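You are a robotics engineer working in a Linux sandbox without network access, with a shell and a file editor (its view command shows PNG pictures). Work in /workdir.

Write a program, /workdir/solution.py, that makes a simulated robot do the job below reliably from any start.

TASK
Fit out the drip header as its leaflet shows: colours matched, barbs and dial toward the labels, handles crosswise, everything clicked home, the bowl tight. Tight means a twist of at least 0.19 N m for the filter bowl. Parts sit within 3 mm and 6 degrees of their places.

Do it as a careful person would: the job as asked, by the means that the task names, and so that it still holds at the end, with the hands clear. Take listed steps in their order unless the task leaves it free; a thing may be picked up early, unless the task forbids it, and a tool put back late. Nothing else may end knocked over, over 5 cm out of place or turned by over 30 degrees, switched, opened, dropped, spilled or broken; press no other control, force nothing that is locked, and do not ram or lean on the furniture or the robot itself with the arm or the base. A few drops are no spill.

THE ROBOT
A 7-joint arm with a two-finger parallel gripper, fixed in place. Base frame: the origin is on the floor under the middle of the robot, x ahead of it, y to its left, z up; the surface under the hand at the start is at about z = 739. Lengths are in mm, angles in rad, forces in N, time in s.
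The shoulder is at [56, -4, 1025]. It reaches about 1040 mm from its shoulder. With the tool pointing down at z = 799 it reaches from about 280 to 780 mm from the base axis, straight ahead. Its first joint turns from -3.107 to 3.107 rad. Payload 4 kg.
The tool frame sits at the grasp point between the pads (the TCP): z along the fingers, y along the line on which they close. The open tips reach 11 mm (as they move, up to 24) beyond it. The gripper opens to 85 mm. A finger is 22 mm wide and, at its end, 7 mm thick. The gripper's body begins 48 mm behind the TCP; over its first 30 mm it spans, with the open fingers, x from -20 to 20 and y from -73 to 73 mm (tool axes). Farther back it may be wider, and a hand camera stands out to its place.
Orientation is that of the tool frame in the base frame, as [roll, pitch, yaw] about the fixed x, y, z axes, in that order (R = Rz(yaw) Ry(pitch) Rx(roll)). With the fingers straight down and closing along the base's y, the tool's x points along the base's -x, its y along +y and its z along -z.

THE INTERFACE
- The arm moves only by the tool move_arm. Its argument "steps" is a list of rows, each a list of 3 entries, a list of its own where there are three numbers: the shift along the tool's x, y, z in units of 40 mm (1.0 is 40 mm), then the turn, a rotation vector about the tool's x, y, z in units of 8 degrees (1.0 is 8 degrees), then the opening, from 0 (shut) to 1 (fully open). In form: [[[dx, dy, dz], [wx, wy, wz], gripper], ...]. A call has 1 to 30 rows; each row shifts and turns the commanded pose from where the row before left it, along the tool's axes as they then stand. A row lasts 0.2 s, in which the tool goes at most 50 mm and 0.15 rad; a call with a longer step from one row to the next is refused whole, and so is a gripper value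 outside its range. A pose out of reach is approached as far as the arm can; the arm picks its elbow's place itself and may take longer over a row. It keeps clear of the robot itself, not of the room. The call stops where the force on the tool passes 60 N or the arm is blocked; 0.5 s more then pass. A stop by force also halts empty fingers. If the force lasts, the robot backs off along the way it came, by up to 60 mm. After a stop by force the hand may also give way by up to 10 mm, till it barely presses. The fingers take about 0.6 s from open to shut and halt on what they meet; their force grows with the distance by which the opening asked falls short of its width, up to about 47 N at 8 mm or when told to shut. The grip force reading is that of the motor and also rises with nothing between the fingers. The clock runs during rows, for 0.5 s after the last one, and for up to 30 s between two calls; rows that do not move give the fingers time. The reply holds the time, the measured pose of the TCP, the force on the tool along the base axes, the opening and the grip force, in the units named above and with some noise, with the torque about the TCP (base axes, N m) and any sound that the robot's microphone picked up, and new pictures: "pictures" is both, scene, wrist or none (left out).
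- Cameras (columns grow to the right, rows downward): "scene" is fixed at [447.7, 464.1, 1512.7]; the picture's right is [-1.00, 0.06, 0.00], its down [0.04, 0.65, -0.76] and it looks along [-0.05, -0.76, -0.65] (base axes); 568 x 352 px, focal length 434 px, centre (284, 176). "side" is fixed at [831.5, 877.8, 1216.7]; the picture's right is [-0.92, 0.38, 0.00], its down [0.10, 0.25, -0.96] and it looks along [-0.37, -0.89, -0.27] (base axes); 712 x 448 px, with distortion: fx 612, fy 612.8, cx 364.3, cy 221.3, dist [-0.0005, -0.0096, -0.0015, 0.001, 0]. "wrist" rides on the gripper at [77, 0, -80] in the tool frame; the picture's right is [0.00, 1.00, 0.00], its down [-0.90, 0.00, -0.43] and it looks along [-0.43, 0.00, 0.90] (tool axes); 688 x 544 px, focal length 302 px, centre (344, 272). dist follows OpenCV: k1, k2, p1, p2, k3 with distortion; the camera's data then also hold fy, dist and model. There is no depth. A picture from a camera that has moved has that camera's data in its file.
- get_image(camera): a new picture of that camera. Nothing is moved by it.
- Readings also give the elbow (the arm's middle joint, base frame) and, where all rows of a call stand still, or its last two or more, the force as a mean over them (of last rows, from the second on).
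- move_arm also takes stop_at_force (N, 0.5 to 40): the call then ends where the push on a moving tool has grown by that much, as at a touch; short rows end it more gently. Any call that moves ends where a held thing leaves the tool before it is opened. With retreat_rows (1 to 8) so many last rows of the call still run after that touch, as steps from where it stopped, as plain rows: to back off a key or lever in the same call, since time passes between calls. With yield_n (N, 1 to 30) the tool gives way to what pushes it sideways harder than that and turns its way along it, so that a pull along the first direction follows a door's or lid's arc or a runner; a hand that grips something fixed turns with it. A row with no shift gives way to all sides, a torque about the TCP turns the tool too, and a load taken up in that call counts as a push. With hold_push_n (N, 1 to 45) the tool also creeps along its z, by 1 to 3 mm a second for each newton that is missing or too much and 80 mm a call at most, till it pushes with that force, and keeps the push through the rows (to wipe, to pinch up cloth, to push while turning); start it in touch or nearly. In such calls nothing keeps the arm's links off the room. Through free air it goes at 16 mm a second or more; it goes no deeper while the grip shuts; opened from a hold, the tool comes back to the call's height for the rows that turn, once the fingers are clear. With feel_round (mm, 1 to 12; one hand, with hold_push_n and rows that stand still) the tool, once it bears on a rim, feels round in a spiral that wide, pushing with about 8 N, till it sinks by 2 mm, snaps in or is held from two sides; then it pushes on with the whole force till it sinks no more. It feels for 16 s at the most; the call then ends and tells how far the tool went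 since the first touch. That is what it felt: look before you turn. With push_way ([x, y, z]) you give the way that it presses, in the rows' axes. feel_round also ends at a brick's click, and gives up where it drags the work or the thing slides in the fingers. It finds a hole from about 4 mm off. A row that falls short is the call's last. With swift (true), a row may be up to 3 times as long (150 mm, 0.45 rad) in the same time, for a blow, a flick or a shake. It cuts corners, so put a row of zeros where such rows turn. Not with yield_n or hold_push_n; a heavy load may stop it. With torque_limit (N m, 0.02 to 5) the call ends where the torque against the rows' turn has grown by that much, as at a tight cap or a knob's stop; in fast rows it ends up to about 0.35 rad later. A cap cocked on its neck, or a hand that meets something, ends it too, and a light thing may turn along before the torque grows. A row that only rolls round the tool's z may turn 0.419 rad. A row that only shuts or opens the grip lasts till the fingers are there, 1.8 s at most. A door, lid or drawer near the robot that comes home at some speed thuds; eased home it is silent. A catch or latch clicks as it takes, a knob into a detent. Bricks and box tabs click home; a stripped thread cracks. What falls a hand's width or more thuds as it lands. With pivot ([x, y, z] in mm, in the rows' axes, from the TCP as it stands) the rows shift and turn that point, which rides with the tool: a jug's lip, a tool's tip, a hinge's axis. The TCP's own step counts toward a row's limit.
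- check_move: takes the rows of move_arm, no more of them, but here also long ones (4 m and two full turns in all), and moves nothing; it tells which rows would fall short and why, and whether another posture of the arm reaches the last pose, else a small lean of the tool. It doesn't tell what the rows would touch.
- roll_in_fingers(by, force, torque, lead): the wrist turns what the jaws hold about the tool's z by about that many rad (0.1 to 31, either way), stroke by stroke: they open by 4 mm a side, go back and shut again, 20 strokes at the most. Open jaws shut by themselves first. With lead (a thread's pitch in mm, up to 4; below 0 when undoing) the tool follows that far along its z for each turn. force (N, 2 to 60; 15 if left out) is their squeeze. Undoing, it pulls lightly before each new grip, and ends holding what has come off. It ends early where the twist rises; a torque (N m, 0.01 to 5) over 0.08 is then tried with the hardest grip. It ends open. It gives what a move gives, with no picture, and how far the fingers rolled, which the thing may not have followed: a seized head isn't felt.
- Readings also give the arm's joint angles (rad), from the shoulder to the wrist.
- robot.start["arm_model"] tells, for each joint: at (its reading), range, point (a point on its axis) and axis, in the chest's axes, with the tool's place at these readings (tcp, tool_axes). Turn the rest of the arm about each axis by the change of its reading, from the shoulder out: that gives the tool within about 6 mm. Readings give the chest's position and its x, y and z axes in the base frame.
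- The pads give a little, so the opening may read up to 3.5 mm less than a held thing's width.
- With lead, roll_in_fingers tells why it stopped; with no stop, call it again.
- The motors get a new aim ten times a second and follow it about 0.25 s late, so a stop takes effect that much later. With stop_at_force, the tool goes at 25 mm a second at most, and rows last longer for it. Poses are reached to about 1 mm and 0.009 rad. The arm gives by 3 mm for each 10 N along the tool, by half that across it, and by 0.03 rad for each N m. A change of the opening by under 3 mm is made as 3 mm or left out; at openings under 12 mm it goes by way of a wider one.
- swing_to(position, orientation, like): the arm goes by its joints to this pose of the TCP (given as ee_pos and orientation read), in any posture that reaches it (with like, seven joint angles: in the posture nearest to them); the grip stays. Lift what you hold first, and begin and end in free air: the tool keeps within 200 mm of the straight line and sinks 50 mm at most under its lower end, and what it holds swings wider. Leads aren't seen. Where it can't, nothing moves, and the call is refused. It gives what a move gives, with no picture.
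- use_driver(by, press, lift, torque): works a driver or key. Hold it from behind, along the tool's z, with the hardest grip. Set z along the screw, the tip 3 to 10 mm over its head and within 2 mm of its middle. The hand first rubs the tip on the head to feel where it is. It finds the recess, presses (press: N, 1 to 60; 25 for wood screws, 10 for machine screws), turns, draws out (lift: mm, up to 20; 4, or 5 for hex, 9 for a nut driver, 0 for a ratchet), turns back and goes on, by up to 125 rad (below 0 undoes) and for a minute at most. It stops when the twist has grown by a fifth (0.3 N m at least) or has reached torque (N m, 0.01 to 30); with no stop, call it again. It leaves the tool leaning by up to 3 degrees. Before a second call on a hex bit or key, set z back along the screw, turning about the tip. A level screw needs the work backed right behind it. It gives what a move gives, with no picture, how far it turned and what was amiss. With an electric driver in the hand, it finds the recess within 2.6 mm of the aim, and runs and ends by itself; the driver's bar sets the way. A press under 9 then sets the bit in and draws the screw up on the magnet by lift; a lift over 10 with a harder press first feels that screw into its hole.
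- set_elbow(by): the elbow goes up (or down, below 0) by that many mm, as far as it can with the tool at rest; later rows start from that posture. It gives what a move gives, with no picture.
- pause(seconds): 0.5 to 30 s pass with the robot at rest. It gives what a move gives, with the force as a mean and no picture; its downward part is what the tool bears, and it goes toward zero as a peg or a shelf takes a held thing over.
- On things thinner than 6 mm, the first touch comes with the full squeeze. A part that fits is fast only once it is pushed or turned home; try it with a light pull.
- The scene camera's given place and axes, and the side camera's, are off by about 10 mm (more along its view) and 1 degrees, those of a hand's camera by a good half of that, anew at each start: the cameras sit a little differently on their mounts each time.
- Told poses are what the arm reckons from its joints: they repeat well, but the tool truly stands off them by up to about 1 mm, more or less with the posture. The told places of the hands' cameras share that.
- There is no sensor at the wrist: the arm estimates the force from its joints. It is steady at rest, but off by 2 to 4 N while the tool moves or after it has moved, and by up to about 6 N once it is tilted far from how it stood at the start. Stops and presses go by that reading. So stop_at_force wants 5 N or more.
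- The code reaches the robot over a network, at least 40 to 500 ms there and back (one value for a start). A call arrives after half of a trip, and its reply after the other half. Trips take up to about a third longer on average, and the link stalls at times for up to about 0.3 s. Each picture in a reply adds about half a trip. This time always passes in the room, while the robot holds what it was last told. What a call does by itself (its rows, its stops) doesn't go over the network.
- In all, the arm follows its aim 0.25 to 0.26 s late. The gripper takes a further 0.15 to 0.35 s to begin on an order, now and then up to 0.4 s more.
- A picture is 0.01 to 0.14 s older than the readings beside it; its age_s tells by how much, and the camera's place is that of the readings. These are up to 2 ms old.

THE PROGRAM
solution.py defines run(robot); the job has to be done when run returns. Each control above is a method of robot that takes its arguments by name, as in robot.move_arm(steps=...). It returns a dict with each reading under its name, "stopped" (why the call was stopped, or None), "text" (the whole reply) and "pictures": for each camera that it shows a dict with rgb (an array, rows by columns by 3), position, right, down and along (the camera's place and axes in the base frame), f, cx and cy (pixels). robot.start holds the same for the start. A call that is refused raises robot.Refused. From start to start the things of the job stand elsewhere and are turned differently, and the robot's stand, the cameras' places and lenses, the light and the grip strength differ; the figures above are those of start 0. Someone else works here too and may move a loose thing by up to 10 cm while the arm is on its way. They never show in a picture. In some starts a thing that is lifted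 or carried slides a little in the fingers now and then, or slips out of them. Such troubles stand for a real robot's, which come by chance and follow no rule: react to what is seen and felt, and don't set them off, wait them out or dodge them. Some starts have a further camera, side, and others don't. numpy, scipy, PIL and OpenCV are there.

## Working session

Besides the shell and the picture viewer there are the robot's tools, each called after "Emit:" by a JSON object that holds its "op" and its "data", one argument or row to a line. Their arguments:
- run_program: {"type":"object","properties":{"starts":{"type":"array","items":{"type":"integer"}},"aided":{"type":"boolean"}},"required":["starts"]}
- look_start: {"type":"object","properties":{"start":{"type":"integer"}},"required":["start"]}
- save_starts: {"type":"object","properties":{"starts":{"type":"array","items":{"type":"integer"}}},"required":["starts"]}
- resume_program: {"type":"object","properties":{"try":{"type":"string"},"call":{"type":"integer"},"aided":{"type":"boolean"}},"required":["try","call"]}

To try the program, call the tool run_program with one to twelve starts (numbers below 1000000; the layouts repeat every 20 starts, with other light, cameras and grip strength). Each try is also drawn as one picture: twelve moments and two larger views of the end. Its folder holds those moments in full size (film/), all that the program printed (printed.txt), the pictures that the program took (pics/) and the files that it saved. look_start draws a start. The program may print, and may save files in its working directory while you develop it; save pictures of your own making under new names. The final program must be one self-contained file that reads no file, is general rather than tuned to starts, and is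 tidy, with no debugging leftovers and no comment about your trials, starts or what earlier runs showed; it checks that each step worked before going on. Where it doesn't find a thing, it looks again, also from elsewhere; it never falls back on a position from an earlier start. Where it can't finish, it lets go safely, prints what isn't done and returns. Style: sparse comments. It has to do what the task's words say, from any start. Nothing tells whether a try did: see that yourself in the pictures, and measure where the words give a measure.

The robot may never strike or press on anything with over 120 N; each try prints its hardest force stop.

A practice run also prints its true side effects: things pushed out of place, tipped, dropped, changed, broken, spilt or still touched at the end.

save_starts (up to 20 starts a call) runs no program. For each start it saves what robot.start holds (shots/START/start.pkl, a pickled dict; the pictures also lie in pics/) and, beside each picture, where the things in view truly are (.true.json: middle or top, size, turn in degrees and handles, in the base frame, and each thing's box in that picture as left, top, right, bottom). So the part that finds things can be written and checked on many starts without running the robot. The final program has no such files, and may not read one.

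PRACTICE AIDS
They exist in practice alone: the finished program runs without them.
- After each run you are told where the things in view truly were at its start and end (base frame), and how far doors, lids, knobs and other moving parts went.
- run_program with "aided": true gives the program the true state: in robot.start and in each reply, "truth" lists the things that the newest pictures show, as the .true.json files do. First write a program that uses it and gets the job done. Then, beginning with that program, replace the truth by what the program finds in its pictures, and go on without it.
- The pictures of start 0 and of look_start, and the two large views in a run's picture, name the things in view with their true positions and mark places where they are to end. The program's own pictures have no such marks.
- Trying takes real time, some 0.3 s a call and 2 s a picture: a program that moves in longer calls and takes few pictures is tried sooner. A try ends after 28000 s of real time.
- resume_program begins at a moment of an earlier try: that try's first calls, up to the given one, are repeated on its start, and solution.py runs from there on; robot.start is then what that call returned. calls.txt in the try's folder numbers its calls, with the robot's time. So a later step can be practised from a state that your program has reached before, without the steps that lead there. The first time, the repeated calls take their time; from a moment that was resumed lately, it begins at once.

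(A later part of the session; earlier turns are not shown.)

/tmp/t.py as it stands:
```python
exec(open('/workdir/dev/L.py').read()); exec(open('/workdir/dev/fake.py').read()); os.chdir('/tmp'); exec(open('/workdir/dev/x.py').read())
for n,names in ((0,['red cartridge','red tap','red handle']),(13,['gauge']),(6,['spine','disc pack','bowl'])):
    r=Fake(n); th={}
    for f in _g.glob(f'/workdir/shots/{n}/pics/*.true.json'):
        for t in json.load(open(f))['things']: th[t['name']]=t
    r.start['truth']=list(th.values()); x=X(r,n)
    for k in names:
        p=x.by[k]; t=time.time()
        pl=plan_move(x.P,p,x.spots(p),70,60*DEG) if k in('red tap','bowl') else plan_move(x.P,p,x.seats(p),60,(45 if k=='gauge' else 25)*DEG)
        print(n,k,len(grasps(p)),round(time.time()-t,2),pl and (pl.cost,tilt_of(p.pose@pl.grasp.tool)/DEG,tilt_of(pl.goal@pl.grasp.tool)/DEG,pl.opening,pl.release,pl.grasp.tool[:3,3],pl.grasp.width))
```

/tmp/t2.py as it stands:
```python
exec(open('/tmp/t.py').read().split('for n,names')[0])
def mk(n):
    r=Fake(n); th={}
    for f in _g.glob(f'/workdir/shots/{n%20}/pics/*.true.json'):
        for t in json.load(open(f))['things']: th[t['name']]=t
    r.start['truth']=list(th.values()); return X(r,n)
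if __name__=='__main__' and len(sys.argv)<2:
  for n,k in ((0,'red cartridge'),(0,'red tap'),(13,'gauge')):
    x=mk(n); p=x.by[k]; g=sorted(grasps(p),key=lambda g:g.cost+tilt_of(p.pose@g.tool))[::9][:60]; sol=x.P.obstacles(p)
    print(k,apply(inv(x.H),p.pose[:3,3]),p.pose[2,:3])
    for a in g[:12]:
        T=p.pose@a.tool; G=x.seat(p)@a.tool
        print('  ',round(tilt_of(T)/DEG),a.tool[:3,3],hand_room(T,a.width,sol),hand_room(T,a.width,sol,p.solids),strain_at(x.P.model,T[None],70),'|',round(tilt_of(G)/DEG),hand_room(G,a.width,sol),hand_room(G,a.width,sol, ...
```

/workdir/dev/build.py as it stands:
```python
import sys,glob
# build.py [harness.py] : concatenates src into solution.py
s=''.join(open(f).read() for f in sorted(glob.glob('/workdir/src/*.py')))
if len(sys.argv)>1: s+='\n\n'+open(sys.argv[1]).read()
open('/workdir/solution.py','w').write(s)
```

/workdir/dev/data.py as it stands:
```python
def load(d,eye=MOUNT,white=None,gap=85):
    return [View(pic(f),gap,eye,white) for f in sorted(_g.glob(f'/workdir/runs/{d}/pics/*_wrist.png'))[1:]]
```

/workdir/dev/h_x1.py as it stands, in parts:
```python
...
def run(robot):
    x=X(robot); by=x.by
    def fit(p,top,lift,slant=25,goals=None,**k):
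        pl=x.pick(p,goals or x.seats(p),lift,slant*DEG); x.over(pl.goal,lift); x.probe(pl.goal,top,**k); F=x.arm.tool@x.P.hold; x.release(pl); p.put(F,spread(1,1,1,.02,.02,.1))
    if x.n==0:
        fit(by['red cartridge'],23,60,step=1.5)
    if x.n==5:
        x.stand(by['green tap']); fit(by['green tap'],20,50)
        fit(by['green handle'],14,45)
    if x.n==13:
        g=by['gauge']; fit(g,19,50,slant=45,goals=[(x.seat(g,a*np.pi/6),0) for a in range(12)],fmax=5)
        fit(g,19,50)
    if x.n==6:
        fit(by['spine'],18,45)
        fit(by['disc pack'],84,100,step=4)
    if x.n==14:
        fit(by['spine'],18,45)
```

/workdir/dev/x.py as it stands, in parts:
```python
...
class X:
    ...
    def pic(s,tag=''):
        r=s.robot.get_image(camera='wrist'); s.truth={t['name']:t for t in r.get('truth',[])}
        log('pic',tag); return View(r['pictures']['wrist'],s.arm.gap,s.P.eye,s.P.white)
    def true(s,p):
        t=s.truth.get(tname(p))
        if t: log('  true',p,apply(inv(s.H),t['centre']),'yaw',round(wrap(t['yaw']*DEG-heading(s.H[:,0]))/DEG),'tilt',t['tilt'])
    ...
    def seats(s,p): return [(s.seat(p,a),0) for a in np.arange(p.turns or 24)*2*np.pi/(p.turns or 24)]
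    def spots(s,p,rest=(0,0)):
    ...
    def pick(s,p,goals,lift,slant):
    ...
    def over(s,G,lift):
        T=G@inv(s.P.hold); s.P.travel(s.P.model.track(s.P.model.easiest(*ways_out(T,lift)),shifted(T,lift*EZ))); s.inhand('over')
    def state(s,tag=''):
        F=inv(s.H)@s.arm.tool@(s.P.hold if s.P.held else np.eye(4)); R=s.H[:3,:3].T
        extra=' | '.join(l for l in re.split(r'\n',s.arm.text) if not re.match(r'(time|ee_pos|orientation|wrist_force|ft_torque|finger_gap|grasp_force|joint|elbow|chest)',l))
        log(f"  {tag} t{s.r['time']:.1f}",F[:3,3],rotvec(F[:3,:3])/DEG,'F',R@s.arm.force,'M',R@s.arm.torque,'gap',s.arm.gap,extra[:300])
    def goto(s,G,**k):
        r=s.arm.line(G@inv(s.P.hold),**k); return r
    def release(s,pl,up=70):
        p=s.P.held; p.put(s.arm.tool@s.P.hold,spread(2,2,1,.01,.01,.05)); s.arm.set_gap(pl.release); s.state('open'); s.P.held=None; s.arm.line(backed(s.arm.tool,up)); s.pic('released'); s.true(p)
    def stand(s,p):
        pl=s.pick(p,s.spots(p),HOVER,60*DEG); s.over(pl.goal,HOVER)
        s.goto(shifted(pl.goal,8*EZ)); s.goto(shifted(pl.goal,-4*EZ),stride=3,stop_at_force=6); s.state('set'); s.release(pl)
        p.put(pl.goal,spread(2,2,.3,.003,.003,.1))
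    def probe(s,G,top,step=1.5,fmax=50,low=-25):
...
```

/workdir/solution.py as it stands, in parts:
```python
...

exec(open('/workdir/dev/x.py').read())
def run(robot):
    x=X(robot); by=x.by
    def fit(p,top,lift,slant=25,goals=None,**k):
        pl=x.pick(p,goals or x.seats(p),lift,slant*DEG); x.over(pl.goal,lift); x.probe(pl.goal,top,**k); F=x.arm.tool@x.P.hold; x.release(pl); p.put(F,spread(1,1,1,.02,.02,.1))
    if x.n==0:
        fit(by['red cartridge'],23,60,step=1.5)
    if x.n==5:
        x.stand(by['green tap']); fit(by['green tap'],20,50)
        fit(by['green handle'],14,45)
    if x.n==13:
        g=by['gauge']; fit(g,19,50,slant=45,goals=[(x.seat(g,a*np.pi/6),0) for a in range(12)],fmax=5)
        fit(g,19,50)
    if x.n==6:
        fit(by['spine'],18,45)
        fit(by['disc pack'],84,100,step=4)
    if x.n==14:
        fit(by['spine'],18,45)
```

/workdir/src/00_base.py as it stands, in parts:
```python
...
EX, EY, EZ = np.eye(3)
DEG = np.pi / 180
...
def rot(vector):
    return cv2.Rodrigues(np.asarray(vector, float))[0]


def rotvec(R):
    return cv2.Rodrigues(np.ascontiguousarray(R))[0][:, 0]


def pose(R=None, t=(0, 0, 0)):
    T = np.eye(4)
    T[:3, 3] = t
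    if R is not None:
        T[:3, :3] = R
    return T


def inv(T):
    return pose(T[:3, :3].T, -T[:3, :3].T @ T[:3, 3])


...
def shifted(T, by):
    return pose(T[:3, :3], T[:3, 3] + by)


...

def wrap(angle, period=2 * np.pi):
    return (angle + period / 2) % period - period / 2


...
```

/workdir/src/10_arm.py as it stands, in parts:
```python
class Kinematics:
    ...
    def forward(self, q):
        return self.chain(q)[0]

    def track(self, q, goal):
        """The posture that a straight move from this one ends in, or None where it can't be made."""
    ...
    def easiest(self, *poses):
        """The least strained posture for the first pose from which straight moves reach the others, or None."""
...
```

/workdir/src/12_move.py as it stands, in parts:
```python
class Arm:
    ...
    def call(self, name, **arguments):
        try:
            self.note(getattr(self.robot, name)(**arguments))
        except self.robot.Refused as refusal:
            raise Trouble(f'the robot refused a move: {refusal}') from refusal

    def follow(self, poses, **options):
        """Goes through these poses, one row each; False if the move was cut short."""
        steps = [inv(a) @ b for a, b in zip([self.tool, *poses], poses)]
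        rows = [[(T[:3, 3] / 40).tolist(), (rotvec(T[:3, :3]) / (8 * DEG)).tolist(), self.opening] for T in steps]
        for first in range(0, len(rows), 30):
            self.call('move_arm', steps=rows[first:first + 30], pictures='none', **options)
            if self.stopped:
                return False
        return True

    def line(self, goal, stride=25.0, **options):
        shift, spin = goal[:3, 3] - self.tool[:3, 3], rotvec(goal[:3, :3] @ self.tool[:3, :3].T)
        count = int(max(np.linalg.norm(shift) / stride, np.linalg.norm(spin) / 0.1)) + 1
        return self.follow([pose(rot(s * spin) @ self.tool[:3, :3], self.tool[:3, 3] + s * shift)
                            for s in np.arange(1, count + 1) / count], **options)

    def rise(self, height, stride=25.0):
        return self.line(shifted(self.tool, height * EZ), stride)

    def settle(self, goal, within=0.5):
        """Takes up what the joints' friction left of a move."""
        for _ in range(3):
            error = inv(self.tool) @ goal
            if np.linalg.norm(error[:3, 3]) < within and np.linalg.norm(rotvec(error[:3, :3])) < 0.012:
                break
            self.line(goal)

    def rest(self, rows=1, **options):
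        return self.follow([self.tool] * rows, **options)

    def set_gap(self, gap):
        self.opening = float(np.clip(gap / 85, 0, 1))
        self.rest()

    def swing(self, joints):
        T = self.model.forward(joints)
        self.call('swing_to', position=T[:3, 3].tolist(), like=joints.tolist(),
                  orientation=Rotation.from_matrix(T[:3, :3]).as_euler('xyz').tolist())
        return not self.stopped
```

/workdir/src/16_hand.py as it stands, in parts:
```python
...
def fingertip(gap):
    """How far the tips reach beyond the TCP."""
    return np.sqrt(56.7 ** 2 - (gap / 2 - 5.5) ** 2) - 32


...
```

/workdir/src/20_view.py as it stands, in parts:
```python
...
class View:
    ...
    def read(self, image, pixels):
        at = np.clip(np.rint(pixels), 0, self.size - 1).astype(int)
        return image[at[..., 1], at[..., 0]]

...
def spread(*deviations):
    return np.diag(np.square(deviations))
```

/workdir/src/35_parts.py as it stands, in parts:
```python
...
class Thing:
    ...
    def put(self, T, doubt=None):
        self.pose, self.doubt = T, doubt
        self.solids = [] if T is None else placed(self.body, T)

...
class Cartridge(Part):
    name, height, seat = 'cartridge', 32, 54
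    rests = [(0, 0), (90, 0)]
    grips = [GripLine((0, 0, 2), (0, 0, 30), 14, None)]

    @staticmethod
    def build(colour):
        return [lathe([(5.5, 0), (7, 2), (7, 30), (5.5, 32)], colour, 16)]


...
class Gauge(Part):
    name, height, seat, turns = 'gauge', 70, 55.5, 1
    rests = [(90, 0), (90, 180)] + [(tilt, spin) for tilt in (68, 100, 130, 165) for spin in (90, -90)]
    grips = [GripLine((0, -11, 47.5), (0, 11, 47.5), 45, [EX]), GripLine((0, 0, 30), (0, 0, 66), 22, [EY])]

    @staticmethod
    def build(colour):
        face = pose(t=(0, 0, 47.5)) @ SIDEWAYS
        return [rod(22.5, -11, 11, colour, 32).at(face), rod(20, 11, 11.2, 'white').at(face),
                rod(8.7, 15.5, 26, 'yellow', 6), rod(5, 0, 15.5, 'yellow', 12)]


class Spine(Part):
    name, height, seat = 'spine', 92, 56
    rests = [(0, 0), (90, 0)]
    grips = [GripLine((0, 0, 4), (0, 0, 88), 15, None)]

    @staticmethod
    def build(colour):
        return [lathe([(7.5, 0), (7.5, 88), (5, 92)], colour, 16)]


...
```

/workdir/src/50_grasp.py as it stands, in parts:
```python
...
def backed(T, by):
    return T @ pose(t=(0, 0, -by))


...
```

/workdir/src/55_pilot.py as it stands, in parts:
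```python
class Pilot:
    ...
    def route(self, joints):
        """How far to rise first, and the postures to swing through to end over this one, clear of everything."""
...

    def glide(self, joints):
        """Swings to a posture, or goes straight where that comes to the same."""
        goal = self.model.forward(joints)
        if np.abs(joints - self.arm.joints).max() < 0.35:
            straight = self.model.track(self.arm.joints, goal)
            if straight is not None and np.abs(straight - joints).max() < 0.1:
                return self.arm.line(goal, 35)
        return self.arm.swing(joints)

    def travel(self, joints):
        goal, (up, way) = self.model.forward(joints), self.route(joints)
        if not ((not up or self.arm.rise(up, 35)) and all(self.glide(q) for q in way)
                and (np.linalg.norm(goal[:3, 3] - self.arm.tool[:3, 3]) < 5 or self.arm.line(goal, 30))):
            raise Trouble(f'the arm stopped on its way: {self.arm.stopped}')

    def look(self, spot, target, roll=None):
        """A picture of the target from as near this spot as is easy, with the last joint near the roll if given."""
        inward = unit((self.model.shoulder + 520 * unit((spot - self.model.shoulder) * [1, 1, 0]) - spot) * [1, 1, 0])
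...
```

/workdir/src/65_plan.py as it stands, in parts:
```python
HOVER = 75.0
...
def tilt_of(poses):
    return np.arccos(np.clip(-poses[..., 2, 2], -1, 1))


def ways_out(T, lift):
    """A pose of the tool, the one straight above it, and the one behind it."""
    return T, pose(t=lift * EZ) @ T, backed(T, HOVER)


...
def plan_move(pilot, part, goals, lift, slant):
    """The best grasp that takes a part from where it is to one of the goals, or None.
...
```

```bash
cd /workdir && sed -i 's/ mean force: \[[^]]*\]//' runs/006_start*/log.txt; cut -c1-220 runs/006_start13/log.txt | sed 's/M \[[^]]*\]//; s/  */ /g'
```

```text
gauge plan 2.41 tilts 44.040035173454555 45.00000000000001 63 63 [ 0. 14.37 55.34] 0.1
pic hover
 true gauge [ 110.35 -213.75 10.32] yaw -128 tilt 90
 moved [ 2.63 -0.03 0.95] [ 0.15 -3. 0.2 ] [ 109.19 -214.07 10.75]
 down True None [-0.4 1.1 0.2]
pic down
 moved [-1.37 2.5 0.46] [ 2. 1.6 -0.23]
 grip 44.8 41.1 [-0.2 1.4 -0.9]
pic lifted
 true gauge [ 110.35 -213.75 85.32] yaw -128 tilt 90
 hold change (tool) [0.31 0.52 1.02] [0.47 2.5 0.01] gap 44.8 est [ 109.78 -213.24 86.34] sd [0.77 0.9 0.28 0.01 0.01 0.06]
pic over
 true gauge [ 67.5 -0.72 139.32] yaw -60 tilt 3
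 hold change (tool) [-0.27 -0.06 0.16] [-0.05 0.17 0.07] gap 44.8 est [ 68.13 0.04 139.85] sd [0.47 0.39 1.39 0.02 0.03 0.02]
 start t30.9 [67.75 -0.24 74.93] [ 0.05 0.34 -60.33] F [-0.1 -0.5 -0.5] gap 44.8
 z17.5 t32.2 [67.55 -0.04 73.23] [ 0.05 0.34 -60.33] F [-0. -0.7 -0.2] gap 44.8
 z16.0 t33.6 [67.55 0.16 72.03] [ 0.05 0.34 -60.33] F [-0.1 -0.7 0.3] gap 44.8
 z14.5 t35.0 [67.58 0.38 71.64] [ 0.02 0.41 -60.37] F [-0.2 -0.4 3.1] gap 44.8
 z13.0 t36.4 [67.47 0.29 71.7 ] [ -0.17 0.57 -60.3 ] F [ 0.3 -1.2 7. ] gap 44.8
pic probed
 true gauge [ 67.5 0.28 106.32] yaw -61 tilt 3
 open t38.6 [68.07 0.09 71.4 ] [ -0.17 0.57 -60.3 ] F [-0.4 -0.8 0.7] gap 63.3
pic released
 true gauge [68.5 0.28 93.32] yaw -57 tilt 0
gauge plan 0.4 tilts 0.5638805815647053 8.537736462515939e-07 40 40 [ 0. 0. 54.43] 0.1
pic hover
 true gauge [68.5 0.28 93.32] yaw -57 tilt 0
 moved [ 0.75 -0. -0.01] [-0.01 -0.01 1.24] [ 68.09 -0.49 106.69]
 down True None [-0.6 -0.1 0.1]
pic down
 moved [-0.18 0.24 -0.08] [-0.02 0.01 -1.12]
 grip 22.1 41.8 [-0.6 -0.1 0.1]
pic lifted
 true gauge [ 68.5 1.28 168.32] yaw -60 tilt 0
 hold change (tool) [-1.02 0.57 -0.58] [ 0.84 0.05 -0.47] gap 22.1 est [ 68.62 -0.45 182.38] sd [0.76 0.67 0.95 0.02 0.03 0.02]
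pic over
 true gauge [ 66.5 0.29 126.32] yaw 0 tilt 1
 hold change (tool) [-0.32 0.48 -0.62] [-0.02 0.01 -0.48] gap 22.1 est [ 68.32 0.44 140.91] sd [0.5 1.25 0.91 0.03 0.03 0.02]
 start t69.2 [68.83 -0.26 74.81] [-0.15 -0.19 0.01] F [ 5. -3.1 0.6] gap 22.1
 z17.5 t70.6 [68.93 -0.26 73.01] [-0.15 -0.19 0.01] F [ 5.3 -2.6 -0.3] gap 22.1
 z16.0 t72.0 [68.93 -0.16 72.91] [-0.15 -0.19 0.01] F [ 5.7 -3.4 2.4] gap 22.1
 z14.5 t73.4 [69.03 -0.16 72.91] [-0.15 -0.19 0.01] F [ 6. -3.8 4. ] gap 22.1
 z13.0 t74.8 [68.92 -0.17 72.81] [-0.27 -0.08 0.01] F [ 6.5 -4.6 7.1] gap 22.1
 z11.5 t76.2 [69.02 -0.07 72.81] [-0.27 -0.08 0.01] F [ 6.7 -5. 8.7] gap 22.1
 z10.0 t77.5 [68.92 -0.06 72.81] [-0.15 -0.08 0.01] F [ 8. -5.41 11.9 ] gap 22.1
 z8.5 t78.9 [68.92 0.03 72.71] [-0.27 0.04 0.07] F [ 7.4 -6.21 13.4 ] gap 22.1
 z7.0 t80.3 [69.02 0.04 72.61] [-0.27 -0.08 0.07] F [ 8.6 -6.61 16.5 ] gap 22.1
 z5.5 t81.7 [69.02 0.34 72.31] [-0.27 -0.08 0.07] F [ 8.89 -6.91 17.8 ] gap 22.1
 z4.0 t83.1 [69.02 0.34 72.21] [-0.27 -0.08 0.07] F [ 9.19 -7.71 19.7 ] gap 22.1
 z2.5 t84.5 [68.92 0.44 72.11] [-0.15 -0.08 0.07] F [ 9.49 -8.61 22.9 ] gap 22.1
 z1.0 t85.8 [69.03 0.5 72.11] [-0.1 -0.19 0.07] F [ 9.79 -9.21 24.4 ] gap 22.1
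 z-0.5 t87.2 [69.03 0.6 72.01] [-0.1 -0.19 0.07] F [ 10.19 -10.11 27.5 ] gap 22.1
 z-2.0 t88.6 [69.03 0.65 71.91] [-0.04 -0.19 0.07] F [ 10.39 -10.71 29.2 ] gap 22.1
 z-3.5 t90.0 [69.66 0.43 71.5 ] [-0.38 0.21 -0.04] F [ 11.29 -11.91 30.2 ] gap 22.1 | heard: snap
 z-5.0 t91.4 [69.81 0.53 71.31] [-0.38 0.15 -0.04] F [ 13.59 -12.41 33.9 ] gap 22.1
 z-6.5 t92.8 [69.86 0.63 71.21] [-0.27 0.09 0.07] F [ 12.49 -13.61 35.2 ] gap 22.1
 z-8.0 t94.1 [69.86 0.63 71.11] [-0.27 0.09 0.07] F [ 13.99 -14.31 38.4 ] gap 22.1
 z-9.5 t95.5 [69.76 0.63 71.01] [-0.27 0.21 0.07] F [ 14.89 -15.41 40.5 ] gap 22.1
 z-11.0 t96.9 [69.76 0.83 70.81] [-0.27 0.21 0.07] F [ 14.99 -16.01 42.5 ] gap 22.1
 z-12.5 t98.3 [69.65 0.84 70.81] [-0.16 0.32 -0.04] F [ 14.99 -16.51 44. ] gap 22.1
 z-14.0 t99.7 [69.34 0.94 70.31] [-0.16 0.55 -0.04] F [ 14.49 -17.81 45.3 ] gap 22.1
 z-15.5 t101.1 [68.78 0.53 68.3 ] [-0.27 0.61 -0.04] F [ 14.69 -17.31 45.6 ] gap 22.1
 z-17.0 t102.5 [68.58 0.64 67.41] [-0.04 0.61 -0.04] F [ 12.89 -15.81 44.9 ] gap 22.1
 z-18.5 t103.8 [68.08 0.74 65.81] [-0.04 0.61 -0.04] F [ 12.79 -15.91 45.9 ] gap 22.1
 z-20.0 t105.2 [67.68 0.69 64.11] [-0.1 0.61 0.07] F [ 12.59 -16.31 46. ] gap 22.1
 z-21.5 t106.6 [67.28 0.49 62.61] [-0.1 0.61 0.07] F [ 12.39 -16.11 46.5 ] gap 22.1
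 z-23.0 t108.0 [66.88 0.64 61.81] [-0.16 0.61 -0.04] F [ 12.49 -16.11 46.6 ] gap 22.1
 z-24.5 t109.4 [66.57 0.43 59.9 ] [-0.27 0.72 0.07] F [ 11.49 -16.41 46.6 ] gap 22.1
 z-26.0 t110.7 [66.27 0.54 57.91] [-0.16 0.72 0.07] F [ 10.89 -15.11 45.9 ] gap 22.1
pic probed
 true gauge [68.5 0.28 92.32] yaw 0 tilt 0
 open t113.6 [66.17 0.26 57.9 ] [-0.56 0.84 0.02] F [ 0.6 -0.7 -0.3] gap 39.5
pic released
 true gauge [68.5 0.28 92.32] yaw 0 tilt 0
```

```bash
cd /workdir && cut -c1-220 runs/006_start6/log.txt | sed 's/M \[[^]]*\]//; s/  */ /g; s/ gap [0-9.]*$//' | awk '!/^ z/ || NR%2==0 || /[a-z]{4}/'
```

```text
spine plan 0.37 tilts 0.0 0.0 33 33 [ 0. 0. 53.6] 0.5
pic hover
 true spine [-178.96 -31.57 52.03] yaw -13 tilt 0
 moved [ 0.93 0.09 -0. ] [-0.02 -0.03 0.03] [-179.07 -30.66 52.02]
 down True None [-0.7 1.2 -1.8]
pic down
 moved [-0.01 -0.14 -0.05] [-0.1 -0.12 -1.38]
 grip 14.8 37.8 [-0.7 1.2 -1.7]
pic lifted
 true spine [-178.96 -30.57 127.03] yaw -14 tilt 0
 hold change (tool) [-0.44 -0.06 -0.65] [ 0.17 0.27 -0.15] gap 14.8 est [-178.05 -30.82 127.93] sd [0.56 0.58 0.7 0.01 0.01 0.06]
pic over
 true spine [ 1.03 -0.51 145.03] yaw -28 tilt 0
 hold change (tool) [ 0.27 -0.03 -0.16] [-0.09 0.1 -0.05] gap 14.8 est [ 0.78 -0.21 145.49] sd [0.69 0.43 0.61 0.01 0.01 0.06]
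 start t24.9 [-0.81 -0.52 73.99] [ 0.25 0.16 74.89] F [-0.1 -0.4 -1.2]
 z16.5 t26.1 [ 0.08 -0.75 72.69] [-0.15 -0.12 74.9 ] F [ 0.4 -0.1 -0.6]
 z13.5 t28.6 [-0.02 -0.45 69.69] [-0.15 -0.12 74.9 ] F [-0.7 0.3 0.3]
 z10.5 t31.0 [-0.02 -0.25 66.39] [-0.15 -0.12 74.9 ] F [ 0.7 -0.9 0.6]
 z7.5 t33.5 [ 0.28 -0.15 63.19] [-0.15 -0.12 74.9 ] F [ 1. -1.6 -0.3]
 z4.5 t36.0 [ 0.08 -0.15 60.29] [-0.15 -0.12 74.9 ] F [ 1.8 -0.7 1. ]
 z1.5 t38.4 [-0.02 0.15 59.99] [-0.15 -0.12 74.9 ] F [ 1.4 -0.4 5. ]
 z-1.5 t40.9 [-0.02 0.25 59.99] [-0.15 -0.12 74.9 ] F [ 2.2 -2.1 10.4]
 z-4.5 t43.3 [-0.12 0.25 59.89] [-0.15 -0.12 74.9 ] F [ 3. -3.4 15.9]
 z-7.5 t45.7 [-0.18 0.3 59.89] [-0.04 -0.25 74.9 ] F [ 4. -3.8 21. ]
 z-10.5 t48.2 [-0.28 0.42 59.79] [ 0.22 -0.16 74.89] F [ 3.2 -4.3 25.8]
 z-12.0 t49.4 [ 0. -0.29 58.89] [ 0.29 -0.04 74.89] F [ 5.2 -7.1 28. ] gap 14.8 | heard: snap
 z-13.5 t50.6 [ 0. -0.29 58.89] [ 0.29 -0.04 74.89] F [ 5.2 -7.6 29.9]
 z-16.5 t53.1 [-0.1 -0.29 58.79] [ 0.29 -0.04 74.89] F [ 6. -9. 35.2]
 z-19.5 t55.6 [ 0. -0.29 58.79] [ 0.29 -0.04 74.78] F [ 6.6 -10.5 40.7]
 z-22.5 t58.1 [-0.11 0.09 57.7 ] [ 0.54 -0.07 74.89] F [ 6.6 -11.5 44.8]
 z-25.5 t60.5 [-1.15 2. 49.19] [ 0.42 -0.06 74.89] F [ 1.5 -7.5 34.1]
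pic probed
 true spine [ 0.03 -0.51 104.03] yaw -27 tilt 0
 open t62.4 [-1.05 1.9 49.09] [ 0.42 -0.06 74.89] F [-0.9 -1.7 -0.1]
pic released
 true spine [ 0.03 -0.51 104.03] yaw -27 tilt 0
disc pack plan 0.37 tilts 0.04046862561845407 0.0 54 54 [ 0. 0. 35.93] 0.4
pic hover
 true disc pack [-106.91 -224.54 32.03] yaw 149 tilt 0
 moved [ 0.09 -0.17 -0.02] [-0.03 -0.02 0.3 ] [-106.37 -223.46 32.08]
 down True None [-0.7 -0.6 0.6]
pic down
 moved [-0.18 -0.1 0.14] [ 0.14 -0.21 3.36]
 grip 36.0 38.0 [-0.9 -0.5 3.5]
pic lifted
 true disc pack [-105.91 -223.54 106.03] yaw 149 tilt 0
 hold change (tool) [ 0.39 -0.28 0.23] [ 0. -0.07 -1.04] gap 36.0 est [-106.36 -223.5 106.49] sd [0.29 0.52 0.41 0.01 0.01 0.04]
pic over
 true disc pack [ 0.03 0.49 201.03] yaw 115 tilt 0
 hold change (tool) [-0.17 0.09 -0.04] [-0.07 0.27 -0.78] gap 36.0 est [ 0.58 0.28 201.64] sd [0.52 0.3 0.41 0.01 0.01 0.04]
 start t80.5 [ -0.15 -0.23 154.15] [-0.23 0.21 59.54] F [ 0.5 0.1 -1.4]
 z76.0 t83.0 [ -0.15 0.07 146.15] [-0.23 0.21 59.54] F [-0.6 0.4 -1.9]
 z68.0 t85.4 [ -0.15 0.47 138.55] [-0.23 0.21 59.54] F [-0.5 0.1 0.7]
 z60.0 t87.9 [ -0.15 0.37 130.25] [-0.23 0.21 59.54] F [-0.5 -0.3 0.3]
 z52.0 t90.3 [ -0.35 0.57 121.85] [-0.23 0.21 59.54] F [ 1. -1.3 -0.5]
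 z44.0 t92.8 [ -0.25 0.37 114.45] [-0.23 0.21 59.54] F [ 1. -1.7 1.5]
 z36.0 t95.2 [ 0.18 0.21 105.65] [-0.35 0.22 59.54] F [ 0.4 -3.5 0.5]
 z28.0 t97.7 [ 0.25 0.37 98.85] [-0.23 0.21 59.54] F [-0.4 -2.2 0.9]
 z20.0 t100.2 [ 0.45 0.27 90.65] [-0.23 0.21 59.54] F [-0.5 -2.7 1.9]
 z12.0 t102.6 [ 0.25 0.07 82.25] [-0.23 0.21 59.54] F [ 0.1 -1.7 -0.6]
 z4.0 t105.1 [ 0.21 0.3 74.15] [-0.25 0.09 59.54] F [-0.3 -3. -1.1]
 z-4.0 t107.5 [ 0.13 0.63 70.34] [-0.08 -0.04 59.54] F [ 1.9 -5.5 7.4]
 z-12.0 t110.0 [ 0.02 0.71 70.24] [-0.04 -0.23 59.54] F [ 2.8 -9.1 21.9]
 z-20.0 t112.5 [-0.26 1.45 68.24] [ 0.17 -0.01 59.65] F [ 4.2 -11.2 33. ]
 z-28.0 t114.9 [-0.87 2.26 65.34] [ 0.34 -0.08 59.54] F [ 4.8 -11.7 41.8]
pic probed
 true disc pack [ 0.03 0.49 102.03] yaw 114 tilt 0
 open t117.3 [-1.06 2.33 65.74] [ 0.28 -0.08 59.54] F [0.9 0.2 0.3]
pic released
 true disc pack [ 0.03 0.49 102.03] yaw 114 tilt 0
```

View /workdir/runs/006_start6/film.png

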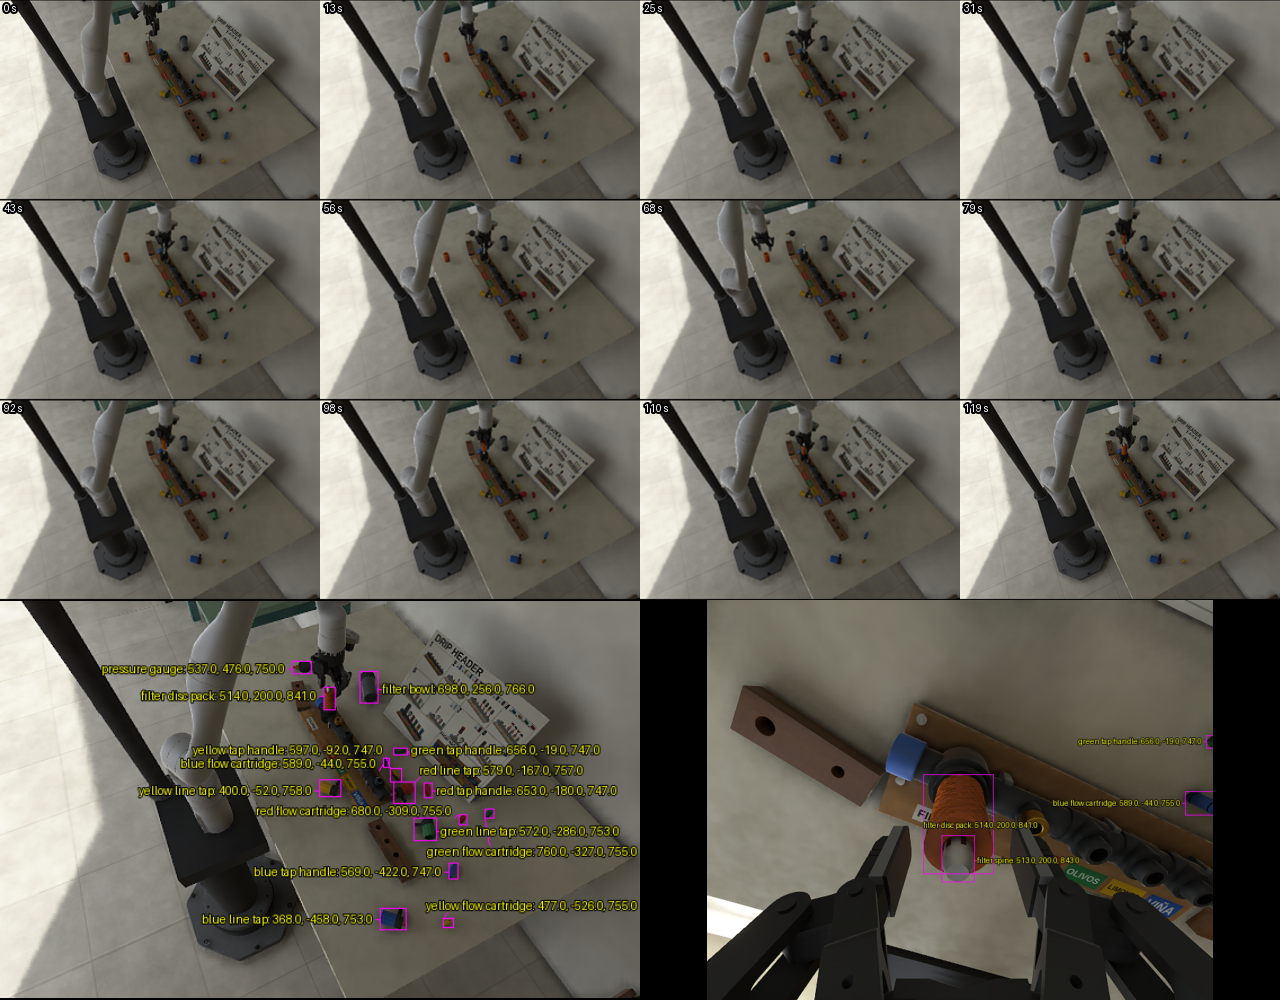

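```bash
cd /workdir
cat runs/006_start5/calls.txt | tail -12; ls runs/006_start5; cat > /tmp/t3.py <<'EOF'
exec(open('/tmp/t2.py').read().split("if __name__")[0])
x=mk(5); p=x.by['green tap']; P=x.P; pl=plan_move(P,p,x.spots(p),70,60*DEG); T=p.pose@pl.grasp.tool
P.travel(P.model.track(P.model.easiest(*ways_out(T,HOVER)),backed(T,HOVER))); P.arm.line(T); P.arm.set_gap(33); P.held=p; P.hold=inv(T)@p.pose; p.put(None); P.arm.rise(75)
G=pl.goal@inv(P.hold); q=P.model.track(P.model.easiest(*ways_out(G,75)),shifted(G,75*EZ)); up,way=P.route(q); print(P.arm.joints,up,way)
a=P.arm.joints
for b in way:
    print(np.array([P.model.forward(q)[:3,3] for q in np.linspace(a,b,7)])); a=b
print(P.model.range)
EOF
OMP_NUM_THREADS=1 python3 /tmp/t3.py
```

```text
1 4.1 s swing_to
2 4.3 s get_image
3 5.5 s move_arm
4 8.2 s move_arm
5 9.0 s move_arm
6 9.9 s move_arm
7 10.8 s move_arm
8 11.0 s get_image
9 13.3 s move_arm
10 14.8 s move_arm
11 15.0 s get_image
calls.txt
film
film.png
log.txt
pics
printed.txt
solution.py
[-1.25  0.98  0.06  1.16 -0.86  0.8  -1.61] 0 [array([-1.38,  1.2 ,  0.03,  0.86, -1.11,  0.96,  1.76])]
[[ 422.84 -641.56  844.68]
 [ 424.33 -655.12  842.89]
 [ 425.09 -668.61  841.58]
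 [ 425.05 -682.01  840.79]
 [ 424.17 -695.25  840.53]
 [ 422.38 -708.28  840.81]
 [ 419.63 -721.02  841.64]]
[[-3.05  3.05]
 [-2.2   2.2 ]
 [-3.05  3.05]
 [ 0.03  2.53]
 [-3.05  3.05]
 [-2.04  2.04]
 [-3.05  3.05]]
```

```bash
cd /workdir && python3 - <<'EOF'
s=open('src/55_pilot.py').read()
a=s.index("    def glide(self, joints):"); b=s.index("    def travel(self")
s=s[:a]+'''    def glide(self, joints):
        """Goes to a posture by the joints: in rows where they end in that posture, else with swings."""
        start = q = self.arm.joints
        path = np.array([self.model.forward(q)[:3, 3] for q in np.linspace(start, joints, 7)])
        change = np.abs(joints - start)
        count = int(max(np.linalg.norm(np.diff(path, axis=0), axis=1).max() / 6, np.linalg.norm(change) / 0.13)) + 1
        poses = [self.model.forward(q) for q in np.linspace(start, joints, count + 1)[1:]]
        if all((q := self.model.track(q, T)) is not None for T in poses) and np.abs(q - joints).max() < 0.2:
            return self.arm.follow(poses)
        try:
            return self.arm.swing(joints)
        except Trouble:
            if change.max() < 0.5:
                raise
            return self.glide((start + joints) / 2) and self.glide(joints)

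'''+s[b:]
open('src/55_pilot.py','w').write(s)
s=open('src/12_move.py').read()
s=s.replace('''        steps = [inv(a) @ b for a, b in zip([self.tool, *poses], poses)]
''','''        steps = [inv(a) @ b for a, b in zip([self.tool, *poses], poses)]
        if max(np.linalg.norm(rotvec(T[:3, :3])) for T in steps) > 0.145:
            return self.follow([T for a, b in zip([self.tool, *poses], poses) for T in (between(a, b, 0.5), b)], **options)
''')
a=s.index("        shift, spin = goal"); b=s.index("    def rise")
s=s[:a]+'''        step = inv(self.tool) @ goal
        count = int(max(np.linalg.norm(step[:3, 3]) / stride, np.linalg.norm(rotvec(step[:3, :3])) / 0.1)) + 1
        return self.follow([between(self.tool, goal, (k + 1) / count) for k in range(count)], **options)

'''+s[b:]
open('src/12_move.py','w').write(s)
s=open('src/00_base.py').read()
s=s.replace('''def wrap(''','''def between(A, B, share):
    return pose(rot(share * rotvec(B[:3, :3] @ A[:3, :3].T)) @ A[:3, :3], A[:3, 3] + share * (B[:3, 3] - A[:3, 3]))


def wrap(''')
open('src/00_base.py','w').write(s)
s=open('src/35_parts.py').read()
s=s.replace("'cartridge', 32, 54","'cartridge', 32, 59").replace("'gauge', 70, 55.5","'gauge', 70, 57.5").replace("'spine', 92, 56","'spine', 92, 58")
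open('src/35_parts.py','w').write(s)
s=open('dev/x.py').read()
s=s.replace("chest)',l))","chest|mean force)',l))")
s+='''    def press(s,p,force,gap=0):
        top=p.pose@pose(t=p.height*EZ); T=pose(s.arm.tool[:3,:3],top[:3,3]+(fingertip(0)+6)*EZ)
        s.arm.set_gap(gap); s.arm.line(T); s.arm.settle(T); s.state('above')
        s.arm.line(shifted(T,-15*EZ),3,stop_at_force=5); s.state('touch')
        for f in force:
            s.arm.rest(8,hold_push_n=f); s.state(f'push{f}')
        s.arm.rise(50); s.pic('pressed'); s.true(p)
'''
open('dev/x.py','w').write(s)
EOF
cat > dev/h_x1.py <<'EOF'
exec(open('/workdir/dev/x.py').read())
def run(robot):
    x=X(robot); by=x.by; A=x.arm
    def fit(p,top,lift,slant=25,goals=None,**k):
        pl=x.pick(p,goals or x.seats(p),lift,slant*DEG); x.over(pl.goal,lift); x.probe(pl.goal,top,**k); F=x.arm.tool@x.P.hold; x.release(pl); p.put(F,spread(1,1,1,.02,.02,.1))
    if x.n==0:
        c=by['red cartridge']; pl=x.pick(c,x.seats(c),50,25*DEG); x.over(pl.goal,50); x.goto(shifted(pl.goal,17*EZ)); A.settle(shifted(pl.goal,17*EZ)@inv(x.P.hold)); x.state('s')
        x.goto(shifted(pl.goal,-5*EZ),stride=3,stop_at_force=6); x.state('touch')
        A.rest(8,hold_push_n=20); x.state('push'); A.rest(8,hold_push_n=20); x.state('push'); x.release(pl,40); c.put(pl.goal,None)
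        x.press(c,(20,35,45,45))
        t=by['yellow tap']; t.x=132; x.stand(t); fit(t,20,60,fmax=45)
    if x.n==5:
        x.stand(by['green tap']); fit(by['green tap'],20,50,fmax=45)
        fit(by['green handle'],14,45,fmax=45)
    if x.n==6:
        b=by['bowl']; x.stand(b)
        pl=x.pick(b,x.seats(b),50,25*DEG); x.over(pl.goal,50); x.probe(pl.goal,16,fmax=10)
        for k in range(4):
            A.call('roll_in_fingers',by=3.0,force=30,torque=0.3,lead=2.5); x.state('rolled'); x.pic(); x.true(b)
EOF
python3 dev/build.py dev/h_x1.py; cat > /tmp/t3.py <<'EOF'
exec(open('/tmp/t2.py').read().split("if __name__")[0])
x=mk(0); p=x.by['yellow tap']; P=x.P; pl=plan_move(P,p,x.spots(p),70,60*DEG); T=p.pose@pl.grasp.tool;print(tilt_of(T)/DEG,pl.cost)
P.travel(P.model.track(P.model.easiest(*ways_out(T,HOVER)),backed(T,HOVER))); P.arm.line(T); P.arm.set_gap(33); P.held=p; P.hold=inv(T)@p.pose; p.put(None); P.arm.rise(75)
G=pl.goal@inv(P.hold); q=P.model.track(P.model.easiest(*ways_out(G,75)),shifted(G,75*EZ)); P.travel(q); print(P.robot.log,P.robot.t)
EOF
OMP_NUM_THREADS=1 python3 /tmp/t3.py
```

```text
Traceback (most recent call last):
  File "/tmp/t3.py", line 2, in <module>
    x=mk(0); p=x.by['yellow tap']; P=x.P; pl=plan_move(P,p,x.spots(p),70,60*DEG); T=p.pose@pl.grasp.tool;print(tilt_of(T)/DEG,pl.cost)
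                                                                                           ^^^^^^^^
AttributeError: 'NoneType' object has no attribute 'grasp'
```

```bash
cd /workdir && cat > /tmp/t3.py <<'EOF'
exec(open('/tmp/t2.py').read().split("if __name__")[0])
for k in ('blue tap','green tap'):
    x=mk(0); p=x.by[k]; P=x.P; pl=plan_move(P,p,x.spots(p),70,60*DEG)
    if not pl: print(k,'none'); continue
    T=p.pose@pl.grasp.tool;print(k,tilt_of(T)/DEG,pl.cost)
    P.travel(P.model.track(P.model.easiest(*ways_out(T,HOVER)),backed(T,HOVER))); P.arm.line(T); P.arm.set_gap(33); P.held=p; P.hold=inv(T)@p.pose; p.put(None); P.arm.rise(75)
    G=pl.goal@inv(P.hold); q=P.model.track(P.model.easiest(*ways_out(G,75)),shifted(G,75*EZ)); P.travel(q); print(P.robot.log,P.robot.t)
EOF
OMP_NUM_THREADS=1 python3 /tmp/t3.py
```

```text
blue tap 29.04857659178876 2.5556327248331057
['r30', 'r24', 'r3', 'r1', 'r3', 'r3', 'S1.4'] 22.095575290440102
green tap 44.49643388121573 2.3903032975663976Traceback (most recent call last):
  File "/tmp/t3.py", line 7, in <module>
    G=pl.goal@inv(P.hold); q=P.model.track(P.model.easiest(*ways_out(G,75)),shifted(G,75*EZ)); P.travel(q); print(P.robot.log,P.robot.t)
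                                                                                               ~~~~~~~~^^^
  File "<string>", line 1173, in travel
  File "<string>", line 1154, in route
Trouble: there is no free way there
```

```bash
cd /workdir && sed -i "s/t=by\['yellow tap'\]/t=by['blue tap']/" dev/h_x1.py && python3 dev/build.py dev/h_x1.py
```

```text
(no output)
```

Emit:
{"op": "run_program", "data": {
  "starts": [0,5,6],
  "aided": true
}}

```text
start 0: the program ran to its end; ended at 147 s after 102 calls; force stops 0; side effects: none; picture: runs/007_start0/film.png
truly, at the start (base frame, mm): filter disc pack middle [336.0, -152.0, 771.0], turned -140.0 degrees; red flow cartridge middle [237.0, -597.0, 755.0], turned 155.0 degrees; green flow cartridge middle [241.0, -787.0, 755.0], turned 57.0 degrees; yellow flow cartridge middle [282.0, -332.0, 755.0], turned -163.0 degrees; blue flow cartridge middle [405.0, -573.0, 755.0], turned -20.0 degrees; filter spine middle [717.0, 3.0, 791.0], turned -135.0 degrees; filter bowl middle [632.0, -289.0, 766.0], turned 62.0 degrees; pressure gauge middle [369.0, -170.0, 773.0], turned -34.0 degrees; red line tap middle [294.0, -254.0, 753.0], turned 168.0 degrees; red tap handle middle [210.0, -639.0, 747.0], turned -101.0 degrees; green line tap middle [26.0, -664.0, 753.0], turned -163.0 degrees; green tap handle middle [494.0, -480.0, 747.0], turned 39.0 degrees; yellow line tap middle [280.0, -679.0, 753.0], turned -49.0 degrees; yellow tap handle middle [345.0, -543.0, 747.0], turned 140.0 degrees; blue line tap middle [129.0, -375.0, 753.0], turned 146.0 degrees; blue tap handle middle [378.0, -617.0, 747.0], turned -102.0 degrees
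truly, at the end (base frame, mm): filter disc pack middle [336.0, -152.0, 771.0], turned -140.0 degrees; red flow cartridge middle [482.0, -315.0, 813.0], turned -145.0 degrees; green flow cartridge middle [241.0, -787.0, 755.0], turned 57.0 degrees; yellow flow cartridge middle [282.0, -332.0, 755.0], turned -163.0 degrees; blue flow cartridge middle [405.0, -573.0, 755.0], turned -20.0 degrees; filter spine middle [717.0, 3.0, 791.0], turned -135.0 degrees; filter bowl middle [632.0, -289.0, 766.0], turned 62.0 degrees; pressure gauge middle [369.0, -170.0, 773.0], turned -34.0 degrees; red line tap middle [294.0, -254.0, 753.0], turned 168.0 degrees; red tap handle middle [210.0, -639.0, 747.0], turned -101.0 degrees; green line tap middle [26.0, -664.0, 753.0], turned -163.0 degrees; green tap handle middle [494.0, -480.0, 747.0], turned 39.0 degrees; yellow line tap middle [280.0, -679.0, 753.0], turned -49.0 degrees; yellow tap handle middle [345.0, -543.0, 747.0], turned 140.0 degrees; blue line tap middle [476.0, -306.0, 827.0], turned -141.0 degrees; blue tap handle middle [378.0, -617.0, 747.0], turned -102.0 degrees

start 5: the program ran to its end; ended at 175 s after 122 calls; force stops 0; side effects: none; picture: runs/007_start5/film.png
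truly, at the start (base frame, mm): filter disc pack middle [775.0, -174.0, 771.0], turned 132.0 degrees; red flow cartridge middle [308.0, -485.0, 755.0], turned 103.0 degrees; green flow cartridge middle [153.0, -649.0, 755.0], turned -151.0 degrees; yellow flow cartridge middle [85.0, -509.0, 755.0], turned -113.0 degrees; blue flow cartridge middle [211.0, -242.0, 755.0], turned 64.0 degrees; filter spine middle [739.0, -102.0, 791.0], turned -133.0 degrees; filter bowl middle [632.0, -314.0, 766.0], turned 105.0 degrees; pressure gauge middle [503.0, -56.0, 750.0], turned -61.0 degrees; red line tap middle [423.0, -470.0, 757.0], turned -57.0 degrees; red tap handle middle [301.0, -630.0, 747.0], turned -1.0 degrees; green line tap middle [417.0, -651.0, 753.0], turned -107.0 degrees; green tap handle middle [213.0, -617.0, 747.0], turned -97.0 degrees; yellow line tap middle [256.0, -330.0, 753.0], turned 47.0 degrees; yellow tap handle middle [337.0, -799.0, 747.0], turned -29.0 degrees; blue line tap middle [361.0, -555.0, 753.0], turned -107.0 degrees; blue tap handle middle [161.0, -359.0, 747.0], turned -159.0 degrees
truly, at the end (base frame, mm): filter disc pack middle [775.0, -174.0, 771.0], turned 132.0 degrees; red flow cartridge middle [308.0, -485.0, 755.0], turned 103.0 degrees; green flow cartridge middle [153.0, -649.0, 755.0], turned -151.0 degrees; yellow flow cartridge middle [85.0, -509.0, 755.0], turned -113.0 degrees; blue flow cartridge middle [211.0, -242.0, 755.0], turned 64.0 degrees; filter spine middle [739.0, -102.0, 791.0], turned -133.0 degrees; filter bowl middle [632.0, -314.0, 766.0], turned 105.0 degrees; pressure gauge middle [503.0, -56.0, 750.0], turned -61.0 degrees; red line tap middle [423.0, -470.0, 757.0], turned -57.0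 degrees; red tap handle middle [301.0, -630.0, 747.0], turned -1.0 degrees; green line tap middle [429.0, -352.0, 828.0], turned -136.0 degrees; green tap handle middle [560.0, -443.0, 747.0], turned -158.0 degrees; yellow line tap middle [256.0, -330.0, 753.0], turned 47.0 degrees; yellow tap handle middle [337.0, -799.0, 747.0], turned -29.0 degrees; blue line tap middle [361.0, -555.0, 753.0], turned -107.0 degrees; blue tap handle middle [161.0, -359.0, 747.0], turned -159.0 degrees

start 6: the program ran to its end; ended at 109 s after 57 calls; force stops 0; side effects: none; picture: runs/007_start6/film.png
truly, at the start (base frame, mm): filter disc pack middle [289.0, 307.0, 771.0], turned 59.0 degrees; red flow cartridge middle [680.0, -309.0, 755.0], turned 98.0 degrees; green flow cartridge middle [760.0, -327.0, 755.0], turned 15.0 degrees; yellow flow cartridge middle [477.0, -526.0, 755.0], turned 172.0 degrees; blue flow cartridge middle [589.0, -44.0, 755.0], turned -4.0 degrees; filter spine middle [482.0, 379.0, 791.0], turned -103.0 degrees; filter bowl middle [698.0, 256.0, 766.0], turned -112.0 degrees; pressure gauge middle [537.0, 476.0, 750.0], turned 69.0 degrees; red line tap middle [579.0, -167.0, 757.0], turned 0.0 degrees; red tap handle middle [653.0, -180.0, 747.0], turned -110.0 degrees; green line tap middle [572.0, -286.0, 753.0], turned 155.0 degrees; green tap handle middle [656.0, -19.0, 747.0], turned 159.0 degrees; yellow line tap middle [400.0, -52.0, 758.0], turned -140.0 degrees; yellow tap handle middle [597.0, -92.0, 747.0], turned 94.0 degrees; blue line tap middle [368.0, -458.0, 753.0], turned 46.0 degrees; blue tap handle middle [569.0, -422.0, 747.0], turned -142.0 degrees
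truly, at the end (base frame, mm): filter disc pack middle [289.0, 307.0, 771.0], turned 59.0 degrees; red flow cartridge middle [680.0, -309.0, 755.0], turned 98.0 degrees; green flow cartridge middle [760.0, -327.0, 755.0], turned 15.0 degrees; yellow flow cartridge middle [477.0, -526.0, 755.0], turned 172.0 degrees; blue flow cartridge middle [589.0, -44.0, 755.0], turned -4.0 degrees; filter spine middle [482.0, 379.0, 791.0], turned -103.0 degrees; filter bowl middle [1011.0, 381.0, 766.0], turned 0.0 degrees; pressure gauge middle [537.0, 476.0, 750.0], turned 69.0 degrees; red line tap middle [579.0, -167.0, 757.0], turned 0.0 degrees; red tap handle middle [653.0, -180.0, 747.0], turned -110.0 degrees; green line tap middle [572.0, -286.0, 753.0], turned 155.0 degrees; green tap handle middle [656.0, -19.0, 747.0], turned 159.0 degrees; yellow line tap middle [400.0, -52.0, 758.0], turned -140.0 degrees; yellow tap handle middle [597.0, -92.0, 747.0], turned 94.0 degrees; blue line tap middle [368.0, -458.0, 753.0], turned 46.0 degrees; blue tap handle middle [569.0, -422.0, 747.0], turned -142.0 degrees
```

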